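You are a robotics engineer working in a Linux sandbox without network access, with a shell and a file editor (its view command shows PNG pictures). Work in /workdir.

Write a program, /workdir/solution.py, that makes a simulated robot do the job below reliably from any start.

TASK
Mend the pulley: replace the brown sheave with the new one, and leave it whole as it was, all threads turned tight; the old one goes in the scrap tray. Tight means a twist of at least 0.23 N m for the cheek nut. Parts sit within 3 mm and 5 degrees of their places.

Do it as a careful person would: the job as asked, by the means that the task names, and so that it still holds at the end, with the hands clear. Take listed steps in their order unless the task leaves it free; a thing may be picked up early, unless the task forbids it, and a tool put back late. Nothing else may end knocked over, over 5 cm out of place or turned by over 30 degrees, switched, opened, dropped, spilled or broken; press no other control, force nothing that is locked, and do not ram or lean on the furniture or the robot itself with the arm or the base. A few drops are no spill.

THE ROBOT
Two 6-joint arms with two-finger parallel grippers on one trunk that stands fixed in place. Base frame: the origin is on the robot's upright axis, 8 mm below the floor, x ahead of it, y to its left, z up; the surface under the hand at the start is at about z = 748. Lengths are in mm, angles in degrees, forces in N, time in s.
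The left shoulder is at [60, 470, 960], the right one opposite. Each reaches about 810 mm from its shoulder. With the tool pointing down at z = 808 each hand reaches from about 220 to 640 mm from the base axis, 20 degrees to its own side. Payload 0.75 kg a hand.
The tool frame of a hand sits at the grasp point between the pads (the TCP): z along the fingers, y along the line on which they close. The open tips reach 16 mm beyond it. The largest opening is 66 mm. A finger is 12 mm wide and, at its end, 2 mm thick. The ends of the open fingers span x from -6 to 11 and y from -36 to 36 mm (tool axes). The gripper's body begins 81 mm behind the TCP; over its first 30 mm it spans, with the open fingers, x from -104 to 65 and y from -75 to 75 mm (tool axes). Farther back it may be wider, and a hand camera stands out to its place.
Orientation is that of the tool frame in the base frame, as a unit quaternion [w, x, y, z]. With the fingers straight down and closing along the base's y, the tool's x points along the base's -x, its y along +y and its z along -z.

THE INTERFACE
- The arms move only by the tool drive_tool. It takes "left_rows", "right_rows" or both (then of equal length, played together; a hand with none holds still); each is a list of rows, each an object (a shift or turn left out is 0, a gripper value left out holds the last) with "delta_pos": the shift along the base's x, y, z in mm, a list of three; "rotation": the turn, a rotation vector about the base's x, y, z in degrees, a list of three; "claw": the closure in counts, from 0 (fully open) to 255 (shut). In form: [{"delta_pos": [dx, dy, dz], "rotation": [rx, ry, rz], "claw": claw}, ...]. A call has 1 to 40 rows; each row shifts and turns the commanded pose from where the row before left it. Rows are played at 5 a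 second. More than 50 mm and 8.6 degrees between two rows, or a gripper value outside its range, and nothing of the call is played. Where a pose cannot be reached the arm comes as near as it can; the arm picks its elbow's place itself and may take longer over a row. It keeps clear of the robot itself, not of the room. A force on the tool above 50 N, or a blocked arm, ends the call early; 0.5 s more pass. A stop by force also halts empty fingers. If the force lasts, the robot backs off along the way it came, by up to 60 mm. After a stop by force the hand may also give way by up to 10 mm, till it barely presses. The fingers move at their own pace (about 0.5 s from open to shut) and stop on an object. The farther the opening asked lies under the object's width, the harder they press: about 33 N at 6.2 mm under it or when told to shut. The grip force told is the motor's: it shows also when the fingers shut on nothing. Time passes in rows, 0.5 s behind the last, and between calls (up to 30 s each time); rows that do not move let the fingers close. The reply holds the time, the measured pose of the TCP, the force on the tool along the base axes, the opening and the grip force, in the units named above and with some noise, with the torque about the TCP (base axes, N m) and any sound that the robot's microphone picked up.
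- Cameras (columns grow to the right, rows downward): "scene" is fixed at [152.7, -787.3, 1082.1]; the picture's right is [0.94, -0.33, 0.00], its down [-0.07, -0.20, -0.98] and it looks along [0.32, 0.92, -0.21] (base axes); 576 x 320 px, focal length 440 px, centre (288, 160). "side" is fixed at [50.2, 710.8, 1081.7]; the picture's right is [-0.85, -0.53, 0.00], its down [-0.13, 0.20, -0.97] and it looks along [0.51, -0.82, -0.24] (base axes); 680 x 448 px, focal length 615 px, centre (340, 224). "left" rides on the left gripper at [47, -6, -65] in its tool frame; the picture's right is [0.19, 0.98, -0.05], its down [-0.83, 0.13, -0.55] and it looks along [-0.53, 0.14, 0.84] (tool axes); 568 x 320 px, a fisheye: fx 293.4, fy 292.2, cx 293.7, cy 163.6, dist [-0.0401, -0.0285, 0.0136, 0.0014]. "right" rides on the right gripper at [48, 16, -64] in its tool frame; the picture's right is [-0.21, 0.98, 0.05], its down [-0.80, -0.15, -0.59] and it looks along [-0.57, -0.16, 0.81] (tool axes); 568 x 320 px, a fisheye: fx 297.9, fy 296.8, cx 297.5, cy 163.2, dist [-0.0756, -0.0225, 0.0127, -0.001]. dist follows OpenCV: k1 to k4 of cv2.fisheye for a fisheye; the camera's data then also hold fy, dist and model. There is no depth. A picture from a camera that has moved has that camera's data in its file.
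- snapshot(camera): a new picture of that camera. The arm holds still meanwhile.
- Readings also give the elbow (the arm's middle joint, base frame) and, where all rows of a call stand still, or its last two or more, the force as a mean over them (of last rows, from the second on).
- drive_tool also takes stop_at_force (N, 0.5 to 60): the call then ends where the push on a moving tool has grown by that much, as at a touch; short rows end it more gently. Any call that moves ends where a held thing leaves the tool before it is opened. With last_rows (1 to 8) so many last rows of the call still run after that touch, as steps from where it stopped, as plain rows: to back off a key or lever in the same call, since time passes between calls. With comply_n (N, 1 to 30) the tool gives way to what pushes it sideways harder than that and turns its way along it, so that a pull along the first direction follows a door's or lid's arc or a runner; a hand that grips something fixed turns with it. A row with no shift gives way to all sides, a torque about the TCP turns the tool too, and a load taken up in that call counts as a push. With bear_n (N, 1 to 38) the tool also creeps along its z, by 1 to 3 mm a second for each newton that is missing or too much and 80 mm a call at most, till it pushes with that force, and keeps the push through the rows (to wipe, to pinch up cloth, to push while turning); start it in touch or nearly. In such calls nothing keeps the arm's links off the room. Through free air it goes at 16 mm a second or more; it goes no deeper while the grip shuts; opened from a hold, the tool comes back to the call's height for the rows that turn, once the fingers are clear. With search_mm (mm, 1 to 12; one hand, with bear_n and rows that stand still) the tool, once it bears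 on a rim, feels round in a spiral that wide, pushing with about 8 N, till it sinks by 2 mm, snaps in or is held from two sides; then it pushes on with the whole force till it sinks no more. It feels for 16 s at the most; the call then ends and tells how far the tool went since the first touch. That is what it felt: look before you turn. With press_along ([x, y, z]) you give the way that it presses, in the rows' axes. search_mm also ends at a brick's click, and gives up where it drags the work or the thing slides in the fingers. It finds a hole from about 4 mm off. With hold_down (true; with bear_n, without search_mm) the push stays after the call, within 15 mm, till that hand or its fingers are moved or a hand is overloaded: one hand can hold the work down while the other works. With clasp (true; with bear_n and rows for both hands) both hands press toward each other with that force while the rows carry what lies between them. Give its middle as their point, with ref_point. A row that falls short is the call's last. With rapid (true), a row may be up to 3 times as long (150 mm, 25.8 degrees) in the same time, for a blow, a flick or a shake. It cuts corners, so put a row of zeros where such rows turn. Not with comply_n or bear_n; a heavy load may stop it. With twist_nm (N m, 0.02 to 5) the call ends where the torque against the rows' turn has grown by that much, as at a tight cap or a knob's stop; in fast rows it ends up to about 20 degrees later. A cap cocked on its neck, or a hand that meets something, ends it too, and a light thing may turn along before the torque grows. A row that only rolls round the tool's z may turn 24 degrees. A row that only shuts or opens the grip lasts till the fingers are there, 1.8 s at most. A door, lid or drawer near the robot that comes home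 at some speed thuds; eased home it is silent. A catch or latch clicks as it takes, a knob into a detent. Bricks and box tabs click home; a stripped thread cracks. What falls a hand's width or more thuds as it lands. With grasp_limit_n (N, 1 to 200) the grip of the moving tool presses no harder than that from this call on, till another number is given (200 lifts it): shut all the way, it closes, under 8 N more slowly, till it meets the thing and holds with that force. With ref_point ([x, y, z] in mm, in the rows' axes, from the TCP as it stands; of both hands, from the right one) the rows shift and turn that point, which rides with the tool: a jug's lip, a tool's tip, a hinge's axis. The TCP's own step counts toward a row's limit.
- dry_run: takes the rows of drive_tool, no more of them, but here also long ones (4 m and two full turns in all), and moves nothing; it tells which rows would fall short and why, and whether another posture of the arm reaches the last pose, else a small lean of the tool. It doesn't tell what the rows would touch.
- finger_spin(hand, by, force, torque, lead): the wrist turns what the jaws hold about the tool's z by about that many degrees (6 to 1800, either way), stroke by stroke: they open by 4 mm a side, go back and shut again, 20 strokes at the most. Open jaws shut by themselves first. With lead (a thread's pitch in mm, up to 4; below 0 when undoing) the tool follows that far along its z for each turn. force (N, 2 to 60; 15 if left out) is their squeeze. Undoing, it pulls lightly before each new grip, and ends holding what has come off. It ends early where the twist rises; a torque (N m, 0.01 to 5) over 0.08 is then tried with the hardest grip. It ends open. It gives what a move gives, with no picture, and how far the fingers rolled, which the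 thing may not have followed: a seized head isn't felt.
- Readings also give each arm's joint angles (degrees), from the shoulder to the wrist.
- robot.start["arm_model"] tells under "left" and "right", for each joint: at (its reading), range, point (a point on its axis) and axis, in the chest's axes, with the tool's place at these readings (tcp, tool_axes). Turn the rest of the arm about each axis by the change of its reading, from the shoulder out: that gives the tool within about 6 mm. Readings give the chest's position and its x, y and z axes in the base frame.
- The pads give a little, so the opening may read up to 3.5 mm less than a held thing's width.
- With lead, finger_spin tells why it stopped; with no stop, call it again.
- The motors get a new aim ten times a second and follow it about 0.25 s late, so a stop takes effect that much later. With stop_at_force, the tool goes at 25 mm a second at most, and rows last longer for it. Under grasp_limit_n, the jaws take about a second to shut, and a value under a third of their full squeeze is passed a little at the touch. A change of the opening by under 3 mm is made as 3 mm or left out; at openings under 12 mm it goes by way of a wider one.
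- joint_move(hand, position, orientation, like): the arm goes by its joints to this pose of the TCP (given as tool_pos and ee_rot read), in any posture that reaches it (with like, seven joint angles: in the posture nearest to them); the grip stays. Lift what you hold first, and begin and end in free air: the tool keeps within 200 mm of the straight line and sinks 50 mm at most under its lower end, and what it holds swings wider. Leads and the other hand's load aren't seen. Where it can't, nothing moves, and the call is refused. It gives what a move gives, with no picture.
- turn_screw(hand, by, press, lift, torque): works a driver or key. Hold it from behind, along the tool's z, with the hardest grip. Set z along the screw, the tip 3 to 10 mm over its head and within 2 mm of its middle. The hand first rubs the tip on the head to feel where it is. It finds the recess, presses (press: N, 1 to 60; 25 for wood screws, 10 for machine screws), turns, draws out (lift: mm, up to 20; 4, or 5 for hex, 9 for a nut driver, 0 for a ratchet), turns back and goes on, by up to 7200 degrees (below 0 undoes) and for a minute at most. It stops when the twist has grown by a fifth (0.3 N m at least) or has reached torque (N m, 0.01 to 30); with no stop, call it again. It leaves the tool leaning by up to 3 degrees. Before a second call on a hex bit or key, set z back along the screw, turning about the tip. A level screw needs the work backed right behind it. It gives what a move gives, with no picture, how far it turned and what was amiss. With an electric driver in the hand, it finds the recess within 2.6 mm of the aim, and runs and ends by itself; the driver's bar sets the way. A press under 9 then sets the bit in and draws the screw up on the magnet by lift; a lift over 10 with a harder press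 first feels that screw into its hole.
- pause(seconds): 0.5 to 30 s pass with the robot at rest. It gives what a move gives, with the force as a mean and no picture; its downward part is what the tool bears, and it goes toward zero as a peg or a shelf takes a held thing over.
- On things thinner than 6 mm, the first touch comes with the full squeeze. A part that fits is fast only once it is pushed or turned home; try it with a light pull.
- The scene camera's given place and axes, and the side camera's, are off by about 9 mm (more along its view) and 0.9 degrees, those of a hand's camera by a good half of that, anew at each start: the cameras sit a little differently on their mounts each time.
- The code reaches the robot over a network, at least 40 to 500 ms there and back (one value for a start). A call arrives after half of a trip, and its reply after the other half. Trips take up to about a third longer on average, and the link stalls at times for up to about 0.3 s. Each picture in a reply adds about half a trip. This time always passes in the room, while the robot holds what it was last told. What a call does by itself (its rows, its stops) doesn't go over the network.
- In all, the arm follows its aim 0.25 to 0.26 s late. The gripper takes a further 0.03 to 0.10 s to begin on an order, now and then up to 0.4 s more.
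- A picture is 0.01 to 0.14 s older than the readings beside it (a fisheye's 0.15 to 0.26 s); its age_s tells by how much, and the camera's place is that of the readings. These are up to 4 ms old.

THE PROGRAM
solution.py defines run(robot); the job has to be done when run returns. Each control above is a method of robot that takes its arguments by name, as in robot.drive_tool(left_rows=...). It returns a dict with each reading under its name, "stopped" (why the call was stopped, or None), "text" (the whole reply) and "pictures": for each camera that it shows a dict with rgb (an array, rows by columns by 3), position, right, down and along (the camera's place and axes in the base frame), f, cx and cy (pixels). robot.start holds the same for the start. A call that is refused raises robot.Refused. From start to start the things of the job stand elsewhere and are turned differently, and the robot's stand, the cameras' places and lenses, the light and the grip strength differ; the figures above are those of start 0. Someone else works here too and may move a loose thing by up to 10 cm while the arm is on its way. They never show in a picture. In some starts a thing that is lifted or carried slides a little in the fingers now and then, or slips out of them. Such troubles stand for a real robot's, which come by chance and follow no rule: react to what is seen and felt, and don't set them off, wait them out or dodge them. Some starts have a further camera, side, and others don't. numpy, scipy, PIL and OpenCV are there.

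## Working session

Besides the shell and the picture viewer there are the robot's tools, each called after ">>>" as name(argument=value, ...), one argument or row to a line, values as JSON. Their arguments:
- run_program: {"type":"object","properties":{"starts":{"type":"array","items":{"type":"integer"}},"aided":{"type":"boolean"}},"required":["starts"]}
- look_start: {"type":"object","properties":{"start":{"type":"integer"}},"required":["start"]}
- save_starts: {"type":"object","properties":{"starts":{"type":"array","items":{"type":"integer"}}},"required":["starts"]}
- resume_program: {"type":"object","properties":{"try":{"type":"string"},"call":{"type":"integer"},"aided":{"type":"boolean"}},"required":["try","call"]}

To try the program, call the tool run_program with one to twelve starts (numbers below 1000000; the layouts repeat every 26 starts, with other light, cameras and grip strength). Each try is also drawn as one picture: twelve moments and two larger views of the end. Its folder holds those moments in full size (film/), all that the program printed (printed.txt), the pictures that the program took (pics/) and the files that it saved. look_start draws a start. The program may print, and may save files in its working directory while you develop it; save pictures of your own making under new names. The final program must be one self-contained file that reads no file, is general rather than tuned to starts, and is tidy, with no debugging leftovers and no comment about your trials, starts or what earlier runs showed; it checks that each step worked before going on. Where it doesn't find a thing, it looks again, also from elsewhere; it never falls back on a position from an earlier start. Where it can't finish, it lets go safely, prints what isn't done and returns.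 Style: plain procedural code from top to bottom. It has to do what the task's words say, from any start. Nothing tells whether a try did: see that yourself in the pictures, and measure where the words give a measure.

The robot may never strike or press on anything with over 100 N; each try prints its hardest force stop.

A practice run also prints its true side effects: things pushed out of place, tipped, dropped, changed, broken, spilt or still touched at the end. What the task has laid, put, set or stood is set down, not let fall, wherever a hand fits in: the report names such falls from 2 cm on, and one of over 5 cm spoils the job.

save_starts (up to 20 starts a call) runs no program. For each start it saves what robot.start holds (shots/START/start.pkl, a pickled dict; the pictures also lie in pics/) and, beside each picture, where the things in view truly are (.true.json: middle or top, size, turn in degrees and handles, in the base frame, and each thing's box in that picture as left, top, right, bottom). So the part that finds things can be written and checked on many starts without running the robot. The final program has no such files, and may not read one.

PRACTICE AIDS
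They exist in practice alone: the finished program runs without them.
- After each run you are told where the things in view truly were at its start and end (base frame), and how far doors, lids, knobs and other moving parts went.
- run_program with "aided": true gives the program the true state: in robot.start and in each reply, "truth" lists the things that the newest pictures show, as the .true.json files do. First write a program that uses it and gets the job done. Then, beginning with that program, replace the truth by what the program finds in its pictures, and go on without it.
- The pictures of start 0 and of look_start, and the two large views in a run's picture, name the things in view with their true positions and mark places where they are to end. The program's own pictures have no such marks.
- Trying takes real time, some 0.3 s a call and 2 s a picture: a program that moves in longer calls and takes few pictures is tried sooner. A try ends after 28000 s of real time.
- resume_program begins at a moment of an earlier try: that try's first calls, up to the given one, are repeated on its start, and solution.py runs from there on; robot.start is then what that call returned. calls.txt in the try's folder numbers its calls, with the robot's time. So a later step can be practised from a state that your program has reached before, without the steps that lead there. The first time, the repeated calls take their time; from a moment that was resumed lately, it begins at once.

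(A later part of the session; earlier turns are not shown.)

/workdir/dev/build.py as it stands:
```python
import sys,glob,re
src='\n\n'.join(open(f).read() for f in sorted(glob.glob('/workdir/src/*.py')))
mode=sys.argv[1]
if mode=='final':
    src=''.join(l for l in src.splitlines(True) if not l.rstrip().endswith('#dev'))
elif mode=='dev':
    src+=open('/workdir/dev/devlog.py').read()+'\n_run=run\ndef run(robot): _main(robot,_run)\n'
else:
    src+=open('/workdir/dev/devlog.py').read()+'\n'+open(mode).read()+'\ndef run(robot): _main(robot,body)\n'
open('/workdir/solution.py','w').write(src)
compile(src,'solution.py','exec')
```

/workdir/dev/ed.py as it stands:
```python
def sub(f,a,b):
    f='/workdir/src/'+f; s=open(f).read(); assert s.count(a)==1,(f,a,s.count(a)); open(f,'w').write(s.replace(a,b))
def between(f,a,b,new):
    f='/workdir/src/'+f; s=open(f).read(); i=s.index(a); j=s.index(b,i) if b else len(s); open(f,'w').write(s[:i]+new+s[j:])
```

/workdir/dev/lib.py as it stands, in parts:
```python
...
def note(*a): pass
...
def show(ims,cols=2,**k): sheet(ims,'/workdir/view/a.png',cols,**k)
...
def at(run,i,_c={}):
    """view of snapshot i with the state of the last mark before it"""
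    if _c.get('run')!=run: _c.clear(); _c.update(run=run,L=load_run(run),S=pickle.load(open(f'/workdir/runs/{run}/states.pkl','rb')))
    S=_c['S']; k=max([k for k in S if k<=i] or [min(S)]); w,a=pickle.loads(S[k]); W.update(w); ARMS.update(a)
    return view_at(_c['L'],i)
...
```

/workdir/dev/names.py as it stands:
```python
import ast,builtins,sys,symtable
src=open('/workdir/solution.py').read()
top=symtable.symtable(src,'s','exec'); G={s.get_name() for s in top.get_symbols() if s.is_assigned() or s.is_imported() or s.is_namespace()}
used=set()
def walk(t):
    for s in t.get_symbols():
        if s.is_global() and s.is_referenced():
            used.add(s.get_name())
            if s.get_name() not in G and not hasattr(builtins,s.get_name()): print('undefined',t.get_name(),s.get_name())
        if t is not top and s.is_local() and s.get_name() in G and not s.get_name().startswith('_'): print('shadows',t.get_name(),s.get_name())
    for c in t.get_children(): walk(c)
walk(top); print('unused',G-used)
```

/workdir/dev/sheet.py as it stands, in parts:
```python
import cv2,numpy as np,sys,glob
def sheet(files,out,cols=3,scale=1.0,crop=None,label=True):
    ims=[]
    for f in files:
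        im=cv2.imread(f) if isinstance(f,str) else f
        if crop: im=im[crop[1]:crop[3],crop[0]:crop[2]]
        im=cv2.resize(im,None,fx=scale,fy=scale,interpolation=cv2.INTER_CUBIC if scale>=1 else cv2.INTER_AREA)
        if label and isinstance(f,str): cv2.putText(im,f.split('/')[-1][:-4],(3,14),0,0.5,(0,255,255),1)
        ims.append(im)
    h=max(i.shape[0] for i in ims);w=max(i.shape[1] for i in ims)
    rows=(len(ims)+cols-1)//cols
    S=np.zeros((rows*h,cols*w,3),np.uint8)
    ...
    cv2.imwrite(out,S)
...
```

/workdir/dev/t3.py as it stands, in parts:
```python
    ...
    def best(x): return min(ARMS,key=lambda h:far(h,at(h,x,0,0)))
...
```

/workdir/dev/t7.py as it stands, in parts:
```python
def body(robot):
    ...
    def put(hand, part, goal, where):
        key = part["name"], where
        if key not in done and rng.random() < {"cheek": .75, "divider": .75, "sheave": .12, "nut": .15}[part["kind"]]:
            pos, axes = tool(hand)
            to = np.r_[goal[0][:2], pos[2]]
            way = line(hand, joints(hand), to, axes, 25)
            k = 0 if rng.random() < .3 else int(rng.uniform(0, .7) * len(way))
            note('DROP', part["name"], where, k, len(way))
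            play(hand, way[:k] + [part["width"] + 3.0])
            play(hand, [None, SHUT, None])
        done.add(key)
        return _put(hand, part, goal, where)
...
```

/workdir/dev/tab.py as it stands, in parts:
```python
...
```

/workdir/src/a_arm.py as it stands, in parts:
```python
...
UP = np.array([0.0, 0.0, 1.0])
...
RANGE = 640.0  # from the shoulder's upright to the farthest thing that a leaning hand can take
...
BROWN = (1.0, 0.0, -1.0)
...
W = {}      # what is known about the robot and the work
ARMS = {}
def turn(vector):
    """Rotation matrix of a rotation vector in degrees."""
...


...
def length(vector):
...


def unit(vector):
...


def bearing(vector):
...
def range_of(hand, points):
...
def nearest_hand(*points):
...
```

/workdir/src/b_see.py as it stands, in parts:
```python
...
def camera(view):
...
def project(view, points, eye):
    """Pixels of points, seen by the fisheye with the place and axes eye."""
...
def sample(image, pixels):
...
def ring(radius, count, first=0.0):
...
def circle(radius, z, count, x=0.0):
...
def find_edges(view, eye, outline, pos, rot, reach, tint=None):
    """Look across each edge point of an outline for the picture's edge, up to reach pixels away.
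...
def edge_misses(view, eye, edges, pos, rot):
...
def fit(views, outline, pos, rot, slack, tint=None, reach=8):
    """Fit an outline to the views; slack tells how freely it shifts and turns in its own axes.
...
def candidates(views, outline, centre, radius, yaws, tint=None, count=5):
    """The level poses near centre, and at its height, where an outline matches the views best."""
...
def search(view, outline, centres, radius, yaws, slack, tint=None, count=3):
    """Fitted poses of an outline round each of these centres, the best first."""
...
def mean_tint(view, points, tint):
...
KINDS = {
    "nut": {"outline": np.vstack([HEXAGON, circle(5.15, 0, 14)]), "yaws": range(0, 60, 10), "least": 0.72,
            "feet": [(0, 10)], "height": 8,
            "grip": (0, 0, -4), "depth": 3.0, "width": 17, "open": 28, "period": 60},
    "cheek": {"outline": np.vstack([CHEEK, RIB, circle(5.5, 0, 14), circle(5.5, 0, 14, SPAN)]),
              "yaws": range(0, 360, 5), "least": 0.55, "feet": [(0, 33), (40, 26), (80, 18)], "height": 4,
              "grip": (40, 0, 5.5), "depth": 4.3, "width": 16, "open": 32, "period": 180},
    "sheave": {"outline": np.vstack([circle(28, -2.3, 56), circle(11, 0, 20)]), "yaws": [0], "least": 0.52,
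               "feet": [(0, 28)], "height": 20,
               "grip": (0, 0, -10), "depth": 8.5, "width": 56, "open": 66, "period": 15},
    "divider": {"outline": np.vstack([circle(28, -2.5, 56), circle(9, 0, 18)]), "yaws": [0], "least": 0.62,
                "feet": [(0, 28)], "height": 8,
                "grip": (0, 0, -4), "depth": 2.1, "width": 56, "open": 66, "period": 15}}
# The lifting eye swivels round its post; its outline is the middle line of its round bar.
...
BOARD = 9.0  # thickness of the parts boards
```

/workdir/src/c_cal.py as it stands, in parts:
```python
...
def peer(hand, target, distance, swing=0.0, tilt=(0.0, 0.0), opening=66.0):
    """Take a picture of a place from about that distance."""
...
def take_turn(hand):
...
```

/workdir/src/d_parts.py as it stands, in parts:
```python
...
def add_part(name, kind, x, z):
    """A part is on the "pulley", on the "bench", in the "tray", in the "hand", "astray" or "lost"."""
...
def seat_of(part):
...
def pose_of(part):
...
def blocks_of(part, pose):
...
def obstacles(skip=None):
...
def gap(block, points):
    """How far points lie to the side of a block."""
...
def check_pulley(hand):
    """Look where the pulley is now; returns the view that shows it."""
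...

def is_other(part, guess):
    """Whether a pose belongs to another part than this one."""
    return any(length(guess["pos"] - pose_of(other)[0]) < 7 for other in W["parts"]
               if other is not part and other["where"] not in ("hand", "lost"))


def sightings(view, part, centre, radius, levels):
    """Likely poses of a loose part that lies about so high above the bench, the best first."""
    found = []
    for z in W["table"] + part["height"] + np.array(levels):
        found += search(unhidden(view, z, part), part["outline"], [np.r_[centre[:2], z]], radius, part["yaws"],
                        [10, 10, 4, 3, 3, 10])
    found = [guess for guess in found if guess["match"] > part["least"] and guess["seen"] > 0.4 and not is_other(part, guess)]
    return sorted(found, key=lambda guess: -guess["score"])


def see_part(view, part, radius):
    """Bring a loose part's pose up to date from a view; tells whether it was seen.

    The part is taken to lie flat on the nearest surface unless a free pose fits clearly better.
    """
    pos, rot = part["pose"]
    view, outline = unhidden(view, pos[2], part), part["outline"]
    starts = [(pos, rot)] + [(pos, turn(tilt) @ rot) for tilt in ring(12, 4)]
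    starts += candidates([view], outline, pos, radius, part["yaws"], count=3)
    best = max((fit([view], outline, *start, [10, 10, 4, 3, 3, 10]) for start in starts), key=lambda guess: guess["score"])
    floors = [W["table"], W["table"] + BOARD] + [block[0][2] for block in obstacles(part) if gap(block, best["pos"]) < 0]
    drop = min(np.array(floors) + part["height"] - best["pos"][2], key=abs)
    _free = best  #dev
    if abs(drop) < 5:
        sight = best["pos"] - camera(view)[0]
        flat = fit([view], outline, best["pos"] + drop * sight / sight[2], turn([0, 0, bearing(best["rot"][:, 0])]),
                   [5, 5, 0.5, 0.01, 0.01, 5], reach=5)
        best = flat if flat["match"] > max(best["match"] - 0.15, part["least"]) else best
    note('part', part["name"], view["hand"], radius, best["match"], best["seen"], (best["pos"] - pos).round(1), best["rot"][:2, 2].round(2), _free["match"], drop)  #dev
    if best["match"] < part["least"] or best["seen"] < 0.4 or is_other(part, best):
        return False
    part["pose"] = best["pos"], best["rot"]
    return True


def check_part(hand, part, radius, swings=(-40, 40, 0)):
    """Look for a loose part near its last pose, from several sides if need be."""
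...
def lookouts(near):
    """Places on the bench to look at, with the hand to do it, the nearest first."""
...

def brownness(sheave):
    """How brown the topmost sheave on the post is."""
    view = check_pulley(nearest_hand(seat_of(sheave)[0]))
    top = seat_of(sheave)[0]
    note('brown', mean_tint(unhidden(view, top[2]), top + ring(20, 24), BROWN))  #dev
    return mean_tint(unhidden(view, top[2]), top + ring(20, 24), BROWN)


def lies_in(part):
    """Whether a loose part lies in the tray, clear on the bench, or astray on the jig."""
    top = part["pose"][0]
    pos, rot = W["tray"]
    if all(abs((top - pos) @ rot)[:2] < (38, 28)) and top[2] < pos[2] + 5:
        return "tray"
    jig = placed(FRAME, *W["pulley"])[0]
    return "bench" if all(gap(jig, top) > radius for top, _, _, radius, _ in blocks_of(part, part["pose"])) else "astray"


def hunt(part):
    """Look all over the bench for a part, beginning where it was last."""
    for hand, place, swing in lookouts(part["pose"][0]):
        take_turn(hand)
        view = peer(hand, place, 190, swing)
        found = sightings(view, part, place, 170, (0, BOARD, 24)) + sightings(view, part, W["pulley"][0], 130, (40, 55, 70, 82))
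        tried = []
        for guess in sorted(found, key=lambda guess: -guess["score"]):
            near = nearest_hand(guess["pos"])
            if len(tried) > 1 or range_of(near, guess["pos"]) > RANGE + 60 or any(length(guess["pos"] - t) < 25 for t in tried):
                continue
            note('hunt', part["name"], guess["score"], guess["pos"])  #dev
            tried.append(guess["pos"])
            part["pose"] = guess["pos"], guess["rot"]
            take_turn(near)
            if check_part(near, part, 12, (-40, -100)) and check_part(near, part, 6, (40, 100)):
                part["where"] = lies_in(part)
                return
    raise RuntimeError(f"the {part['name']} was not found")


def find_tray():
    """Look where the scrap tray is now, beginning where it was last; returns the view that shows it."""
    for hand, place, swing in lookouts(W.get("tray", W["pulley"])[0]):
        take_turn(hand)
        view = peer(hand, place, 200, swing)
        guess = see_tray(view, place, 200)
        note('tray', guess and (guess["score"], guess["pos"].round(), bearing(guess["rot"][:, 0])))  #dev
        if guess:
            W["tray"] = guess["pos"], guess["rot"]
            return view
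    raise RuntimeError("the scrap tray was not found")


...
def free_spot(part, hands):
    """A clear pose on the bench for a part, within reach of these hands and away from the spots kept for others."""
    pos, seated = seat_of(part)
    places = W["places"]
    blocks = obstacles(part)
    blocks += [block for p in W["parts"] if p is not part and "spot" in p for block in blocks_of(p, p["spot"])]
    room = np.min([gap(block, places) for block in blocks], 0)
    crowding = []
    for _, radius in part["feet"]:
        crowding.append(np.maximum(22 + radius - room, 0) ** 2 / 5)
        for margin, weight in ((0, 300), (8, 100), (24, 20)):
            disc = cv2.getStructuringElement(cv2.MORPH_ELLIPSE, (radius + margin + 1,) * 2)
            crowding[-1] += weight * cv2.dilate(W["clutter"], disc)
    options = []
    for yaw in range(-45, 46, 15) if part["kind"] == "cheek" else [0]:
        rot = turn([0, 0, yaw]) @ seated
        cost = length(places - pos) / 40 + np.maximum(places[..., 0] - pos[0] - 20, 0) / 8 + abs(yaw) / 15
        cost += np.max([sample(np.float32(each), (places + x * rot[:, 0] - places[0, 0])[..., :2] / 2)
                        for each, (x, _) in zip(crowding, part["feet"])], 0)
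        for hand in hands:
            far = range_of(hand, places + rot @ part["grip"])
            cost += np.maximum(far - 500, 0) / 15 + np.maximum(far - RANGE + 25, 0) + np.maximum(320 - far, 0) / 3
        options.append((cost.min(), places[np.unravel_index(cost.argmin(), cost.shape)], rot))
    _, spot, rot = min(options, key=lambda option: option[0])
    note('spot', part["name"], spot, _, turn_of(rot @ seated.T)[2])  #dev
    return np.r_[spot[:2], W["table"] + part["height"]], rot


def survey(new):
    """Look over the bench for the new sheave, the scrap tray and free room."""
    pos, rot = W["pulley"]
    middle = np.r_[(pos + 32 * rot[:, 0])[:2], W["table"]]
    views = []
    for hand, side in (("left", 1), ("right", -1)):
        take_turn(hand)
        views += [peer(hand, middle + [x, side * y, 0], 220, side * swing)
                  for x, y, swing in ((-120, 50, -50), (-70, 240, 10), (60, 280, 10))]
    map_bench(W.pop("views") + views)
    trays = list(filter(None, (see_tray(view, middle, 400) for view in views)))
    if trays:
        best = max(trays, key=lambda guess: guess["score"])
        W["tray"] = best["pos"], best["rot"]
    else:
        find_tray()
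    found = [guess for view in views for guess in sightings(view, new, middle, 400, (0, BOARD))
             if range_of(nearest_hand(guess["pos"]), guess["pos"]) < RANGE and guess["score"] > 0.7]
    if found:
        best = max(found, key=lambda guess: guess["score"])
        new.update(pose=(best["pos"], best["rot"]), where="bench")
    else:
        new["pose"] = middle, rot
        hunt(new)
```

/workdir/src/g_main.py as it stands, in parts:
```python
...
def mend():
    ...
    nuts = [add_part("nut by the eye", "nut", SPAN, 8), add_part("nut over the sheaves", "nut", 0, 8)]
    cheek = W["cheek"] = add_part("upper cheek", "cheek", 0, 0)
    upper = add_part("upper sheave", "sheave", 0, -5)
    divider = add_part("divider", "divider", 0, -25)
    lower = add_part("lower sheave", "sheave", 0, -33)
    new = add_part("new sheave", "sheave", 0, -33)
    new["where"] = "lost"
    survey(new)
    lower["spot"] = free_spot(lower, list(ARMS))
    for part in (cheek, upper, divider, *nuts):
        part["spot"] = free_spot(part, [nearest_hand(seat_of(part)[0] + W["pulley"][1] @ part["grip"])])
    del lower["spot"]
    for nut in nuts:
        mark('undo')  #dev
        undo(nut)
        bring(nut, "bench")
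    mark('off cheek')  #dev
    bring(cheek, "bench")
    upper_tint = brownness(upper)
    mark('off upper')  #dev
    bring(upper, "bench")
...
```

```bash
cd /workdir && python3 - <<'E'
import sys; sys.path.insert(0,'dev')
from ed import *
between('d_parts.py','def is_other(','def sightings(','''def is_other(view, part, guess):
    """Whether a pose that fits a view lies in one line of sight with another part of like size."""
    eye = camera(view)[0]
    return any(length(np.cross(unit(guess["pos"] - eye), pose_of(other)[0] - eye)) < 7 for other in W["parts"]
               if other is not part and other["where"] not in ("hand", "lost")
               and (other["kind"] == "nut") == (part["kind"] == "nut"))


def is_likely(view, part, guess):
    return guess["match"] > part["least"] and guess["seen"] > 0.4 and not is_other(view, part, guess)


''')
sub('d_parts.py','''    found = [guess for guess in found if guess["match"] > part["least"] and guess["seen"] > 0.4 and not is_other(part, guess)]
    return sorted(found, key=lambda guess: -guess["score"])
''','''    return [guess for guess in found if is_likely(view, part, guess)]
''')
sub('d_parts.py','about so high above the bench, the best first.','about so high above the bench.')
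sub('d_parts.py','''    if best["match"] < part["least"] or best["seen"] < 0.4 or is_other(part, best):
''','''    if not is_likely(view, part, best):
''')
between('d_parts.py','def brownness(','def lies_in(','''def brownness(sheave):
    """How brown the topmost sheave on the post is."""
    view = check_pulley(nearest_hand(seat_of(sheave)[0]))
    note('brown', mean_tint(view, seat_of(sheave)[0] + ring(20, 24), BROWN))  #dev
    return mean_tint(view, seat_of(sheave)[0] + ring(20, 24), BROWN)


''')
between('d_parts.py','def hunt(','def find_tray(','''def pick_out(part, found):
    """Look closely, from two sides, at the likeliest of these poses; tells whether the part is at one of them."""
    tried = []
    for guess in sorted(found, key=lambda guess: -guess["score"]):
        hand = nearest_hand(guess["pos"])
        if len(tried) > 1 or range_of(hand, guess["pos"]) > RANGE + 60 or any(length(guess["pos"] - t) < 25 for t in tried):
            continue
        note('hunt', part["name"], guess["score"], guess["pos"])  #dev
        tried.append(guess["pos"])
        part["pose"] = guess["pos"], guess["rot"]
        take_turn(hand)
        if check_part(hand, part, 12, (-70, -120)):
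            first = part["pose"][0]
            if check_part(hand, part, 6, (70, 20)) and length((part["pose"][0] - first)[:2]) < 4.5:
                part["where"] = lies_in(part)
                return True
    return False


def hunt(part):
    """Look all over the bench for a part, beginning where it was last."""
    for hand, place, swing in lookouts(part["pose"][0]):
        take_turn(hand)
        view = peer(hand, place, 190, swing)
        if pick_out(part, sightings(view, part, place, 170, (0, BOARD, 24))
                    + sightings(view, part, W["pulley"][0], 130, (40, 55, 70, 82))):
            return
    raise RuntimeError(f"the {part['name']} was not found")


''')
between('d_parts.py','    found = [guess for view in views for guess in sightings(',None,'''    if not pick_out(new, [guess for view in views for guess in sightings(view, new, middle, 400, (0, BOARD))]):
        new["pose"] = middle, rot
        hunt(new)
''')
sub('d_parts.py','''    """A clear pose on the bench for a part, within reach of these hands and away from the spots kept for others."""''',
'''    """A clear pose on the bench for a part, within reach of these hands and away from the spots that are kept free."""''')
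sub('d_parts.py','''    room = np.min(''','''    blocks += W["handover"] if len(hands) == 1 else []
    room = np.min(''')
sub('d_parts.py','np.maximum(far - RANGE + 25, 0) + np','np.maximum(far - RANGE + 25, 0) ** 2 + np')
sub('g_main.py','''    lower["spot"] = free_spot(lower, list(ARMS))
''','''    W["handover"] = blocks_of(lower, free_spot(lower, list(ARMS)))
''')
sub('g_main.py','''    del lower["spot"]
''','')
E
grep -n "is_other" src/*.py; grep -h "part .* 6 " runs/01[56]_*/out.txt runs/02[12]_*/out.txt | cut -c1-120 | head -70
```

```text
src/d_parts.py:90:def is_other(view, part, guess):
src/d_parts.py:99:    return guess["match"] > part["least"] and guess["seen"] > 0.4 and not is_other(view, part, guess)
[150] part nut by the eye left 6 0.94 1.0 [ 0.4 0.8 -0. ] [-0. -0.] 0.94 -0.76
[121] part nut by the eye right 6 0.94 1.0 [ 0.4 -1.4 0.1] [-0. -0.] 0.94 0.52
[332] part new sheave left 6 0.86 1.0 [-0.5 0.3 -0. ] [ 0. -0.] 0.87 1.05
[315] part new sheave left 6 0.77 1.0 [-0.3 -0.6 -0.1] [0. 0.] 0.8 1.45
[197] part nut over the sheaves left 6 0.94 1.0 [-0.4 -0.7 0. ] [-0. -0.] 0.94 -2.32
[637] part nut by the eye left 6 0.94 1.0 [-0.5 -0.3 0.2] [-0. 0.] 0.94 -1.47
[79] part new sheave left 6 0.62 1.0 [ 0.3 0.3 -0.1] [-0. -0.] 0.7 -1.34
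[358] part upper cheek left 6 0.83 0.97 [ 0.3 0.3 -1.6] [-0.05 0.02] 0.83 -14.32
[589] part upper cheek left 6 0.77 1.0 [0. 0.9 4.4] [-0.49 -0.08] 0.77 -5.28
[942] part nut by the eye right 6 0.75 1.0 [ 3.1 1.5 -6.7] [-0. -0.] 0.83 -4.09
[360] part divider left 6 0.84 1.0 [ 1. -2.1 -4.8] [-0. 0.] 0.87 -3.47
[392] part lower sheave left 6 0.34 0.86 [ 0.3 4.9 -3.5] [ 0.02 -0. ] 0.34 -29.48
[394] part lower sheave left 6 0.24 0.88 [-0.3 -2.4 0.7] [0.07 0.12] 0.24 -33.65
[398] part lower sheave left 6 0.7 1.0 [-2. -0.8 4.6] [-0.06 0.03] 0.7 -6.31
[498] part new sheave left 6 0.71 1.0 [-1.1 -6.5 -1. ] [0.02 0.01] 0.71 2.81
[536] part new sheave left 6 0.71 1.0 [ 1.4 -6.2 -2. ] [-0.03 0.04] 0.71 7.38
[538] part new sheave left 6 0.75 1.0 [ 3.1 -7.8 -1.6] [-0. 0.] 0.75 6.99
[548] part new sheave left 6 0.71 1.0 [ 0.1 -0.3 -0.1] [0. 0.] 0.72 -0.2
[629] part divider left 6 0.83 1.0 [ 0.2 -0.1 -0.1] [0. 0.] 0.84 1.6
[738] part upper cheek left 6 0.79 0.97 [-0.3 0.3 0.1] [ 0. -0.] 0.86 -0.1
[470] part upper cheek right 6 0.9 1.0 [-0.4 0.5 -1.3] [-0.41 -0.15] 0.9 -5.6
[676] part nut by the eye right 6 0.94 1.0 [-0.7 -0.1 -0.1] [ 0. -0.] 0.94 -1.79
[125] part nut by the eye left 6 0.94 1.0 [-0.4 -0.5 0.3] [-0.02 -0. ] 0.94 -16.01
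[219] part upper cheek left 6 0.48 0.81 [ 3.6 3.1 -0.7] [ 0.05 -0.18] 0.48 -2.07
[221] part upper cheek left 6 0.52 0.77 [ 6.3 3.9 -12.2] [-0.03 0.1 ] 0.52 0.38
[227] part upper cheek left 6 0.49 0.36 [-0.2 1.4 -2. ] [0.22 0.11] 0.49 -33.86
[229] part upper cheek left 6 0.47 0.35 [ 3. -2.2 5.6] [0.07 0.04] 0.47 -41.48
[235] part upper cheek left 6 0.77 1.0 [-0.1 0.2 0.2] [-0. -0.] 0.87 3.8
[261] part upper sheave left 6 0.68 1.0 [ 0.6 2.7 -4.8] [-0.22 0.58] 0.68 -1.14
[287] part divider left 6 0.85 0.88 [0.5 1.4 1. ] [0.13 0.06] 0.85 -15.05
[483] part upper sheave left 6 0.34 0.82 [-3.2 -3.6 3.9] [ 0.5 -0.1] 0.34 -7.19
[485] part upper sheave left 6 0.31 0.93 [ 0.4 1.2 -0.3] [ 0.19 -0.08] 0.31 -2.98
[529] part upper sheave left 6 0.49 0.84 [-1. -5. 1.3] [ 0.07 -0.14] 0.49 -2.38
[531] part upper sheave left 6 0.49 0.89 [ 1.7 -9.1 2.7] [ 0.13 -0.18] 0.49 -3.81
[578] part upper sheave right 6 0.41 1.0 [ 2.3 3.5 -3.2] [ 0.01 -0.02] 0.41 -9.65
[580] part upper sheave right 6 0.41 1.0 [ 1.6 4.1 -0.8] [-0.06 0.25] 0.41 8.12
[598] part upper sheave right 6 0.57 1.0 [ 5.4 -6.4 -1.4] [-0.13 -0.04] 0.57 8.92
[638] part upper sheave right 6 0.48 1.0 [ 6.3 -5.8 1.5] [0.06 0.07] 0.48 4.83
[640] part upper sheave right 6 0.37 1.0 [-1.6 0.7 -1.3] [-0.17 0.32] 0.37 7.59
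[646] part upper sheave right 6 0.54 1.0 [ 2.9 -5.4 4.1] [-0.05 0.15] 0.54 3.27
[249] part upper cheek left 6 0.78 1.0 [-0. 0.8 0.6] [-0. -0.] 0.88 2.95
[295] part divider left 6 0.82 0.84 [ 0. -0.3 -0. ] [0. 0.] 0.83 1.62
[428] part divider left 6 0.82 1.0 [ 0.2 -2.3 -1.5] [-0.05 0.37] 0.82 -10.87
[555] part upper cheek left 6 0.82 1.0 [-0.3 0.2 0.7] [-0. 0.] 0.89 0.81
[349] part divider left 6 0.9 1.0 [-0.1 -0.6 0.1] [-0. -0.] 0.95 1.49
[440] part new sheave left 6 0.89 1.0 [ 0.6 -2.7 -5.8] [-0. -0.] 0.9 -4.2
[521] part divider left 6 0.91 1.0 [ 0.2 -0.6 -0.5] [ 0. -0.] 0.94 1.63
[649] part upper cheek left 6 0.79 1.0 [0. 0.2 0.4] [-0. -0.] 0.88 1.07
[825] part nut by the eye right 6 0.94 1.0 [ 0.9 -0.8 -0. ] [-0. -0.] 0.94 -0.17
[302] part divider left 6 0.93 0.92 [ 0.7 0. -2. ] [-0.06 0.08] 0.93 -14.7
[446] part divider left 6 0.96 0.95 [ 1. 0.2 -1.9] [-0.08 0.08] 0.96 -13.58
[602] part nut over the sheaves left 6 0.94 1.0 [-0.2 -0.2 0.2] [-0. -0.] 0.94 -1.18
[222] part nut by the eye right 6 0.72 1.0 [ 2.6 -4.7 0.5] [0.01 0.01] 0.72 -18.81
[224] part nut by the eye right 6 0.72 1.0 [ 7. -3.7 1.6] [ 0.01 -0.01] 0.72 -19.9
[424] part divider right 6 0.87 1.0 [0.1 0.7 0.6] [-0. -0.] 0.9 2.08
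[453] part divider right 6 0.9 1.0 [-0.1 0.5 0. ] [-0. -0.] 0.92 1.54
[572] part upper cheek right 6 0.83 1.0 [0.3 0.1 0.4] [-0. -0.] 0.86 3.33
[247] part upper cheek left 6 0.89 1.0 [-0.3 0.5 -0.3] [-0.04 0.11] 0.89 -1.8
[533] part upper cheek left 6 0.86 1.0 [-0.2 0.8 0.5] [-0.03 0.1 ] 0.86 -2.25
[716] part nut by the eye left 6 0.94 1.0 [-0.9 -1.6 0.2] [-0.02 0.01] 0.94 -17.9
[518] part divider left 6 0.95 1.0 [-0.5 0.1 0.1] [-0. 0.] 0.96 2.25
[588] part upper sheave left 6 0.73 1.0 [ 0.4 0.5 -0.4] [0. 0.] 0.72 -1.01
[657] part upper cheek left 6 0.66 0.97 [-0.7 0.6 0.4] [ 0. -0.] 0.75 -1.03
[720] part nut over the sheaves left 6 0.94 1.0 [-0. 1. 0.] [-0. -0.] 0.94 -2.34
[73] part new sheave left 6 0.29 1.0 [-0.3 -3.4 1.7] [-0.1 0.01] 0.29 -7.54
[75] part new sheave left 6 0.23 1.0 [-0.9 1.3 1.5] [ 0. -0.25] 0.23 -7.38
[83] part new sheave left 6 0.71 1.0 [-2.8 -6.6 -0.9] [0.05 0. ] 0.71 -10.9
[558] part divider left 6 0.88 1.0 [0.6 0.1 0.2] [-0. 0.] 0.91 1.67
[588] part divider left 6 0.69 0.8 [-2.7 -6.4 -3.2] [ 0. -0.] 0.6 -1.69
[65] part new sheave left 6 0.34 1.0 [-1. 4.8 -0.9] [-0.05 -0.02] 0.34 -4.31
```

```bash
cd /workdir && grep -l "^\[83\] part new" runs/022*/out.txt; grep -l "^\[498\] part new" runs/021*/out.txt;  f=$(grep -l "^\[83\] part new" runs/022*/out.txt); grep "new sheave" $f | cut -c1-130 | head -40;  f=$(grep -l "^\[498\] part new" runs/021*/out.txt); grep "new sheave" $f | cut -c1-130 | head -24
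```

```text
runs/022_start104/out.txt
runs/021_start104/out.txt
[63] hunt new sheave 0.53 [464.16 62.56 854.76]
[65] part new sheave left 12 0.27 1.0 [ 7.4 -7.3 -0.9] [0.07 0.01] 0.27 -3.6
[67] part new sheave left 12 0.29 1.0 [ 1.3 -0.3 3.4] [-0.18 0.02] 0.29 -7.97
[69] hunt new sheave 0.53 [473.73 76.71 854.02]
[71] part new sheave left 12 0.59 1.0 [1.2 4.8 2.1] [-0.03 0. ] 0.59 -5.84
[73] part new sheave left 6 0.29 1.0 [-0.3 -3.4 1.7] [-0.1 0.01] 0.29 -7.54
[75] part new sheave left 6 0.23 1.0 [-0.9 1.3 1.5] [ 0. -0.25] 0.23 -7.38
[79] hunt new sheave 0.64 [371.71 235.15 790.31]
[81] part new sheave left 12 0.77 1.0 [-5.6 1.5 -1.3] [-0. -0.01] 0.77 -11.82
[83] part new sheave left 6 0.71 1.0 [-2.8 -6.6 -0.9] [0.05 0. ] 0.71 -10.9
[443] part new sheave left 25 0.73 1.0 [ 2.9 5.2 -2. ] [0.05 0.02] 0.73 -8.88
[446] part new sheave left 10 0.82 1.0 [ 1.4 -3.8 -9. ] [-0. -0.] 0.82 -4.93
[450] take new sheave left [0.1 0. 0.3] 54.2 lean 3.29 roll 51.5
[453] hold new sheave 0.89 0.82 [-0.42 -0.01 0.11] [ 0.28 -1.23 0. ] 54.2
[484] hold new sheave 0.68 0.82 [-0.01 0.03 -0.05] [-0.01 -0.74 -0. ] 54.2
[484] put new sheave pulley 0.31 0.31 0.86 984.7
[487] seated new sheave 0.81 0.78 [-0.2 -0.7 1.3]
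[475] part new sheave left 25 0.72 1.0 [ 2. -4.2 -2.1] [ 0. -0.] 0.78 -0.67
[478] part new sheave left 10 0.24 1.0 [-0.9 -2.8 -0.1] [-0.01 0.03] 0.24 0.1
[482] part new sheave left 25 0.2 1.0 [3.6 0.5 2.5] [-0.01 -0. ] 0.2 -2.5
[484] part new sheave left 25 0.21 0.99 [ -1.9 -16.1 4.5] [-0.06 -0.02] 0.21 -4.44
[486] part new sheave left 25 0.25 1.0 [-8.5 -9.6 4. ] [-0.04 0.04] 0.25 -4.0
[488] seated new sheave 0.21 0.79 [ -1.3 1.5 -11.5]
[490] seated new sheave 0.19 0.72 [0.2 0.3 5.5]
[492] seated new sheave 0.17 0.79 [ 0.7 1.4 -9.7]
[494] hunt new sheave 0.71 [465.84 173.5 768.11]
[496] part new sheave left 12 0.58 1.0 [ 3. -1.8 -0.6] [-0.03 0.06] 0.58 1.83
[498] part new sheave left 6 0.71 1.0 [-1.1 -6.5 -1. ] [0.02 0.01] 0.71 2.81
[502] part new sheave left 25 0.58 1.0 [ 1.4 5.4 -0.9] [-0.02 -0.01] 0.58 3.69
[505] part new sheave left 10 0.53 1.0 [-2.6 -1.7 -3.5] [-0.1 0. ] 0.53 7.21
[515] take new sheave left [ 0.1 -0.4 5.6] 66.0 lean 6.14 roll -22.6
[520] part new sheave left 25 0.73 1.0 [ 5. -0.4 -1.2] [0.02 0.06] 0.73 8.41
[522] part new sheave left 25 0.73 1.0 [ 3.4 -3.3 -0.4] [-0.04 0.05] 0.73 7.63
[524] part new sheave left 25 0.71 1.0 [ 3.4 -1.6 -0.3] [-0.04 0.02] 0.71 7.49
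[526] seated new sheave 0.17 0.79 [-0.4 0.1 -9.8]
[528] seated new sheave 0.23 0.71 [ 0.5 -0.6 5.2]
[530] seated new sheave 0.25 0.8 [ 1. 1.6 -8.1]
[532] hunt new sheave 0.68 [470.87 171.99 769.13]
[534] part new sheave left 12 0.54 1.0 [-2.3 -0.3 -5.2] [-0.18 0.11] 0.54 5.35
[536] part new sheave left 6 0.71 1.0 [ 1.4 -6.2 -2. ] [-0.03 0.04] 0.71 7.38
[538] part new sheave left 6 0.75 1.0 [ 3.1 -7.8 -1.6] [-0. 0.] 0.75 6.99
```

```bash
cd /workdir && cat > /tmp/t5.py <<'E'
exec(open('dev/lib.py').read())
ims=[]
for run,i,n in (('022_start104',80,'new'),('022_start104',82,'new'),('021_start104',495,'new'),('021_start104',504,'new'),('021_start104',519,'new'),('022_start153',48,'new'),('022_start111',313,'new'),('022_start111',316,'new'),('022_start153',340,'black'),('022_start104',445,'new')):
    v=at(run,i)
    t=[t for t in v['truth'] if n in t['name']][0]
    tp=np.r_[t['centre'][:2],t['foot_top_z'][1]]
    c=project(v,tp,camera(v)); r=int(36/length(camera(v)[0]-tp)*300)
    print(run,i,tp,t['tilt'],W['table'])
    ims.append(cv2.resize(cv2.getRectSubPix(v['rgb'][...,::-1].copy(),(2*r+20,2*r+20),tuple(c)),(320,320),interpolation=cv2.INTER_CUBIC))
show(ims,5)
E
python3 /tmp/t5.py
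```

```text
022_start104 80 [366. 234. 777.] 0 748.2281245618426
022_start104 82 [366. 234. 777.] 0 748.2281245618426
021_start104 495 [419. 261. 777.] 0 749.2938899805612
021_start104 504 [419. 261. 777.] 0 749.2938899805612
021_start104 519 [419. 261. 777.] 0 749.2938899805612
022_start153 48 [344. 214. 769.] 0 742.743860872357
022_start111 313 [471.  88. 764.] 0 738.2399775647341
022_start111 316 [471.  88. 764.] 0 738.2399775647341
022_start153 340 [312.  59. 760.] 0 742.743860872357
022_start104 445 [366. 234. 777.] 0 748.2281245618426
```

View /workdir/view/a.png

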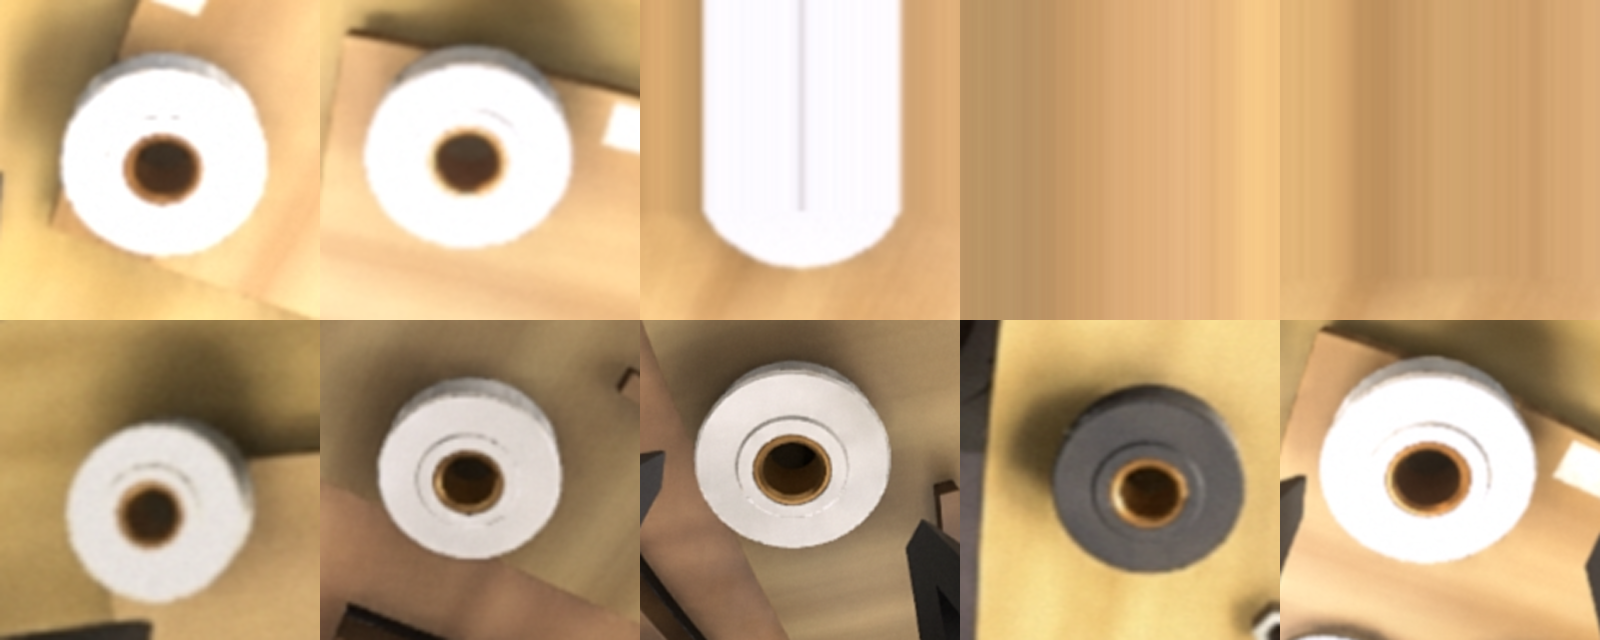

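```bash
cd /workdir && cat > /tmp/t6.py <<'E'
exec(open('dev/lib.py').read())
import re,os
from multiprocessing import Pool
def collect(run):
    out=[]
    if not os.path.exists(f'runs/{run}/states.pkl'): return out
    txt=open(f'runs/{run}/out.txt').read()
    idx=[(int(m[0]),m[1]) for m in re.findall(r'^\[(\d+)\] part new sheave \w+ (\d+)',txt,re.M)]
    if run[-3:]!='104': idx=idx[:2]
    for i,r in idx:
        try: v=at(run,i-1)
        except Exception: return out
        t=[t for t in v['truth'] or [] if 'new sheave' in t['name']]
        if not t: continue
        tp=np.r_[t[0]['centre'][:2],t[0]['foot_top_z'][1]]
        c=project(v,tp,camera(v))
        if 150<c[0]<430 and 40<c[1]<280: out.append((run,r,v,pickle.dumps(({k:W[k] for k in('table','pulley')},ARMS)),t[0]))
    return out
runs=[os.path.basename(r) for r in sorted(glob.glob('runs/016_*')+glob.glob('runs/021_*')+glob.glob('runs/022_*')+glob.glob('runs/015_*'))]
with Pool(2,maxtasksperchild=1) as p: D=sum(p.map(collect,runs),[])
pickle.dump(D,open('/tmp/sheaves.pkl','wb')); print(len(D))
E
python3 /tmp/t6.py
cat > /tmp/t8.py <<'E'
exec(open('dev/lib.py').read())
D=pickle.load(open('/tmp/sheaves.pkl','rb'))
R=[]
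for run,r,v,st,t in D:
    if t['tilt']>2: continue
    w,a=pickle.loads(st); W.update(w); ARMS.update(a)
    tp=np.r_[t['centre'][:2],W['table']+29]
    O=KINDS['sheave']['outline']
    g=search(v,O,[tp],15,[0],[5,5,.1,.01,.01,.01])[0]
    eye=camera(v); ms=[]
    for o in (O[:56],O[56:],circle(8.4,-2,16)):
        e=find_edges(v,eye,o,g['pos'],g['rot'],3); m=-edge_misses(v,eye,e,g['pos'],g['rot'])*e['noise']; ms+=[np.median(m),np.median(abs(m-np.median(m)))]
    col=np.median(sample(v['image'],project(v,g['pos']+ring(22,24),eye)),0)
    f=fit([v],O,g['pos'],g['rot'],[10,10,4,3,3,10])
    R.append((col.mean(),run,r,col.round(),np.round(ms,2),round(g['match'],2),round(f['match'],2),round(f['pos'][2]-tp[2],1)))
for r in sorted(R,key=lambda r:-r[0])[:int(sys.argv[1])]: print(*r[1:])
print(np.median([r[4] for r in R],0),np.percentile([r[5:] for r in R],[0,10,50,90,100],axis=0))
E
python3 /tmp/t8.py 36
```

```text
87
022_start104 6 [255. 255. 255.] [ 0.04  0.17 -2.69  0.3   0.85  0.32] 0.7 0.71 0.9
021_start104 6 [255. 255. 255.] [ 0.04  0.17 -1.75  0.52  1.19  0.68] 0.72 0.72 0.2
021_start104 25 [255. 255. 255.] [ 0.2   0.14 -2.71  0.37  0.71  0.52] 0.7 0.71 0.2
021_start104 25 [255. 255. 255.] [ 0.14  0.19 -2.46  0.36  0.4   0.61] 0.65 0.65 -0.7
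021_start104 25 [255. 255. 255.] [ 0.03  0.19 -0.86  0.42  1.75  1.04] 0.71 0.78 -0.0
021_start104 25 [255. 255. 255.] [ 0.47  0.15 -2.8   0.28  0.21  0.75] 0.68 0.68 2.1
021_start104 25 [255. 255. 255.] [ 0.04  0.19 -0.93  0.32  1.4   1.28] 0.72 0.76 0.0
022_start101 25 [255. 255. 255.] [ 0.64  0.19 -2.51  0.13  0.6   0.31] 0.52 0.67 2.9
022_start101 25 [255. 255. 255.] [ 0.46  0.18 -1.39  0.68  1.4   0.78] 0.62 0.68 1.7
022_start104 10 [255. 255. 255.] [-0.01  0.23 -0.22  0.35 -0.12  0.28] 0.82 0.85 -0.5
021_start5 10 [255. 255. 255.] [-0.09  0.34 -0.79  0.88  2.32  0.71] 0.66 0.71 0.4
022_start104 12 [255. 255. 255.] [ 0.29  0.2  -1.01  0.51  1.9   0.81] 0.77 0.76 0.6
022_start104 25 [255. 255. 255.] [ 0.28  0.15 -0.99  0.53  1.9   0.89] 0.73 0.71 0.6
021_start104 10 [255. 255. 255.] [0.16 0.36 0.19 0.18 0.08 0.51] 0.86 0.87 -0.2
021_start104 12 [255. 255. 255.] [ 0.13  0.18 -1.05  0.45  2.16  0.37] 0.77 0.75 0.5
022_start130 10 [255. 255. 255.] [0.13 0.3  0.2  0.18 0.11 0.6 ] 0.87 0.77 -0.7
016_start53 25 [255. 254. 255.] [ 0.28  0.18 -0.83  0.67  1.93  0.96] 0.73 0.72 1.0
022_start130 25 [255. 254. 254.] [-0.1   0.17 -0.73  0.56  2.34  0.5 ] 0.78 0.81 -1.1
016_start57 25 [254. 254. 255.] [ 0.33  0.1  -0.63  0.37  0.07  0.5 ] 0.82 0.81 0.9
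016_start67 25 [254. 254. 254.] [ 0.09  0.19 -0.61  0.34 -0.11  0.65] 0.81 0.81 -0.1
021_start126 25 [254. 254. 254.] [ 0.04  0.12 -1.25  0.57  1.12  1.23] 0.76 0.76 -0.0
016_start57 10 [254. 254. 254.] [0.61 0.28 0.23 0.34 0.19 0.35] 0.71 0.94 0.5
021_start70 10 [254. 254. 254.] [0.41 0.28 0.28 0.32 0.72 1.03] 0.75 0.86 0.5
021_start70 25 [254. 254. 254.] [ 0.63  0.19 -1.87  0.54  0.54  0.28] 0.53 0.68 2.8
021_start126 10 [254. 254. 254.] [-0.01  0.29 -0.04  0.16 -0.05  0.21] 0.95 0.95 -0.6
021_start5 25 [255. 255. 252.] [ 0.13  0.22 -0.39  0.58  0.16  0.53] 0.86 0.86 -0.7
016_start62 25 [254. 254. 253.] [ 0.24  0.15 -0.39  0.37  0.81  0.47] 0.9 0.89 -0.2
016_start67 10 [254. 252. 253.] [-0.35  0.13 -0.46  0.22 -0.45  0.38] 0.89 0.93 -0.9
022_start5 10 [255. 255. 249.] [-0.02  0.24 -1.08  0.74  2.24  0.66] 0.76 0.78 -0.0
016_start68 25 [248. 254. 254.] [-0.43  0.22 -0.59  0.42  2.19  0.75] 0.78 0.91 -2.0
021_start104 6 [250. 248. 255.] [ 0.08  0.13 -1.13  0.26  0.85  0.87] 0.71 0.71 -0.2
015_start58 8 [254. 255. 240.] [-0.07  0.23 -0.18  0.1  -0.1   0.3 ] 0.95 0.95 -0.6
021_start104 6 [248. 246. 255.] [ 0.11  0.15 -1.08  0.15  0.69  0.82] 0.67 0.67 -0.3
021_start104 6 [248. 245. 254.] [ 0.2   0.21 -1.08  0.5   0.64  0.73] 0.55 0.59 1.7
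016_start53 10 [248. 248. 246.] [ 0.2   0.3   0.21  0.13 -0.02  0.61] 0.86 0.86 -0.2
022_start5 25 [251. 254. 236.] [ 0.05  0.24 -0.57  0.46  0.15  0.43] 0.82 0.87 -1.1
[ 0.01  0.22 -0.39  0.33  0.27  0.5 ] [[ 0.38  0.59 -2.7 ]
 [ 0.61  0.71 -1.8 ]
 [ 0.78  0.86 -0.5 ]
 [ 0.9   0.92  0.9 ]
 [ 0.95  0.95  2.9 ]]
```

```bash
cd /workdir && python3 - <<'E'
import sys; sys.path.insert(0,'dev')
from ed import *
between('d_parts.py','def is_other(','def is_likely(','''def is_other(view, part, guess):
    """Whether a pose that fits a view lies in one line of sight with something else that looks like the part."""
    eye = camera(view)[0]
    tops = [pose_of(other)[0] for other in W["parts"]
            if other is not part and other["kind"] in part["like"] and other["where"] not in ("hand", "lost")]
    tops.append(W["pulley"][0] - 53 * UP)
    return length(np.cross(unit(guess["pos"] - eye), tops - eye)).min() < 7


''')
between('d_parts.py','    floors = [W["table"], W["table"] + BOARD]','    note(\'part\'','''    floors = {W["table"], W["table"] + BOARD} | {block[0][2] for block in obstacles(part) if gap(block, best["pos"]) < 0}
    sight, flats = best["pos"] - camera(view)[0], []
    for drop in np.array(list(floors)) + part["height"] - best["pos"][2]:
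        if abs(drop) < max(5, 0.7 * part["height"]):
            top, yaw = best["pos"] + drop * sight / sight[2], bearing(best["rot"][:, 0])
            flats += [fit([view], outline, *start, [5, 5, 0.5, 0.01, 0.01, 5], reach=5)
                      for start in [(top, turn([0, 0, yaw]))] + candidates([view], outline, top, 6, [yaw], count=1)]
    _free = best  #dev
    flats = [flat for flat in flats if flat["match"] > max(best["match"] - 0.15, part["least"])]
    best = max(flats, key=lambda flat: flat["match"], default=best)
''')
sub('d_parts.py','_free["match"], drop)','_free["match"], best["pos"][2] - _free["pos"][2], best["pos"][2] - part["height"] - W["table"])')
sub('d_parts.py','The part is taken to lie flat on the nearest surface unless','The part is taken to lie flat on a surface near it unless')
sub('b_see.py','''            "feet": [(0, 10)], "height": 8,
''','''            "like": ("nut",), "feet": [(0, 10)], "height": 8,
''')
sub('b_see.py','''"least": 0.55, "feet"''','''"least": 0.55, "like": (), "feet"''')
sub('b_see.py','''               "feet": [(0, 28)], "height": 20,
''','''               "like": ("sheave", "divider", "cheek"), "feet": [(0, 28)], "height": 20,
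''')
sub('b_see.py','''                "feet": [(0, 28)], "height": 8,
''','''                "like": ("sheave", "cheek"), "feet": [(0, 28)], "height": 8,
''')
E
cat > /tmp/t8.py <<'E'
exec(open('dev/lib.py').read())
D=pickle.load(open('/tmp/sheaves.pkl','rb'))
R=[]
for run,r,v,st,t in D:
    w,a=pickle.loads(st); W.update(w); ARMS.update(a); W['parts']=[]
    p=add_part('new','sheave',0,-33); p['where']='bench'
    tp=np.r_[t['centre'][:2],W['table']+29]
    s=tp-camera(v)[0]; o=[]
    for dz in (0,12,-9):
        p['pose']=tp+dz*s/s[2],np.eye(3)
        ok=see_part(v,p,12); o+=[p['pose'][0][2]-tp[2] if ok else 99]
    R.append(o)
    if abs(np.array(o)).max()>1.5: print(run,r,t['tilt'],np.round(o,1))
print(len(R))
E
time python3 /tmp/t8.py | head -40
```

```text
015_start76 20 10 [-2.4 -0.1 -5. ]
015_start76 8 10 [-3.7 99.  -5.6]
016_start57 25 0 [ 0.2 16.5  0.2]
016_start62 10 0 [ 0.7  8.2 -0.3]
021_start125 10 0 [ 0.8 99.   0.6]
021_start127 25 0 [-0.1 15.4 -0.1]
021_start24 25 10 [-1.2  0.3 -6.8]
021_start24 10 10 [-4.4 99.  -5.2]
021_start5 10 0 [-0.2  9.4 99. ]
021_start70 25 0 [ 2.8 10.1 99. ]
022_start101 25 0 [ 2.9 10.3 99. ]
022_start125 10 0 [ 1.1 99.  -0. ]
022_start127 25 0 [-0.1 14.7 -0.1]
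022_start146 10 0 [-0.2 99.  -0.2]
022_start5 25 0 [-0.1 14.8 -0.1]
022_start5 10 0 [-0.1 99.  -0.1]
87
real	0m33.396s
user	0m33.107s
sys	0m0.173s
```

```bash
cd /workdir && python3 - <<'E'
import sys; sys.path.insert(0,'dev')
from ed import *
sub('d_parts.py','if abs(drop) < max(5, 0.7 * part["height"]):','if abs(drop) < part["height"] + 1:')
sub('d_parts.py','[5, 5, 0.5, 0.01, 0.01, 5], reach=5)','[5, 5, 0.7, 0.01, 0.01, 5], reach=5)')
E
python3 /tmp/t8.py | head -40
```

```text
015_start54 8 0 [ 1.1  8.2 -0. ]
015_start76 20 10 [-2.4 -0.2 -5. ]
015_start76 8 10 [-3.7 99.  -5.6]
021_start24 25 10 [-1.2  0.5 -6.8]
021_start24 10 10 [-4.4 99.  -5.2]
021_start70 25 0 [ 2.8 10.1 99. ]
022_start101 25 0 [ 2.9 10.3 99. ]
022_start125 10 0 [1.1 1.5 1.5]
022_start5 10 0 [-0.1 99.  -0.1]
87
```

```bash
cd /workdir && sed -i 's/{"cheek": .75, "divider": .75, "sheave": .12, "nut": .15}/{"cheek": .6, "divider": .7, "sheave": 0, "nut": 0}/; s/k = 0 if rng.random() < .3 else int(rng.uniform(0, .7) \* len(way))/k = 0 if rng.random() < .15 else int(rng.uniform(0, 1) * len(way))/' dev/t7.py && cp -r src dev/src_bak7 && python3 dev/build.py dev/t7.py && python3 dev/names.py | grep -v shadows | head
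```

```text
unused set()
```

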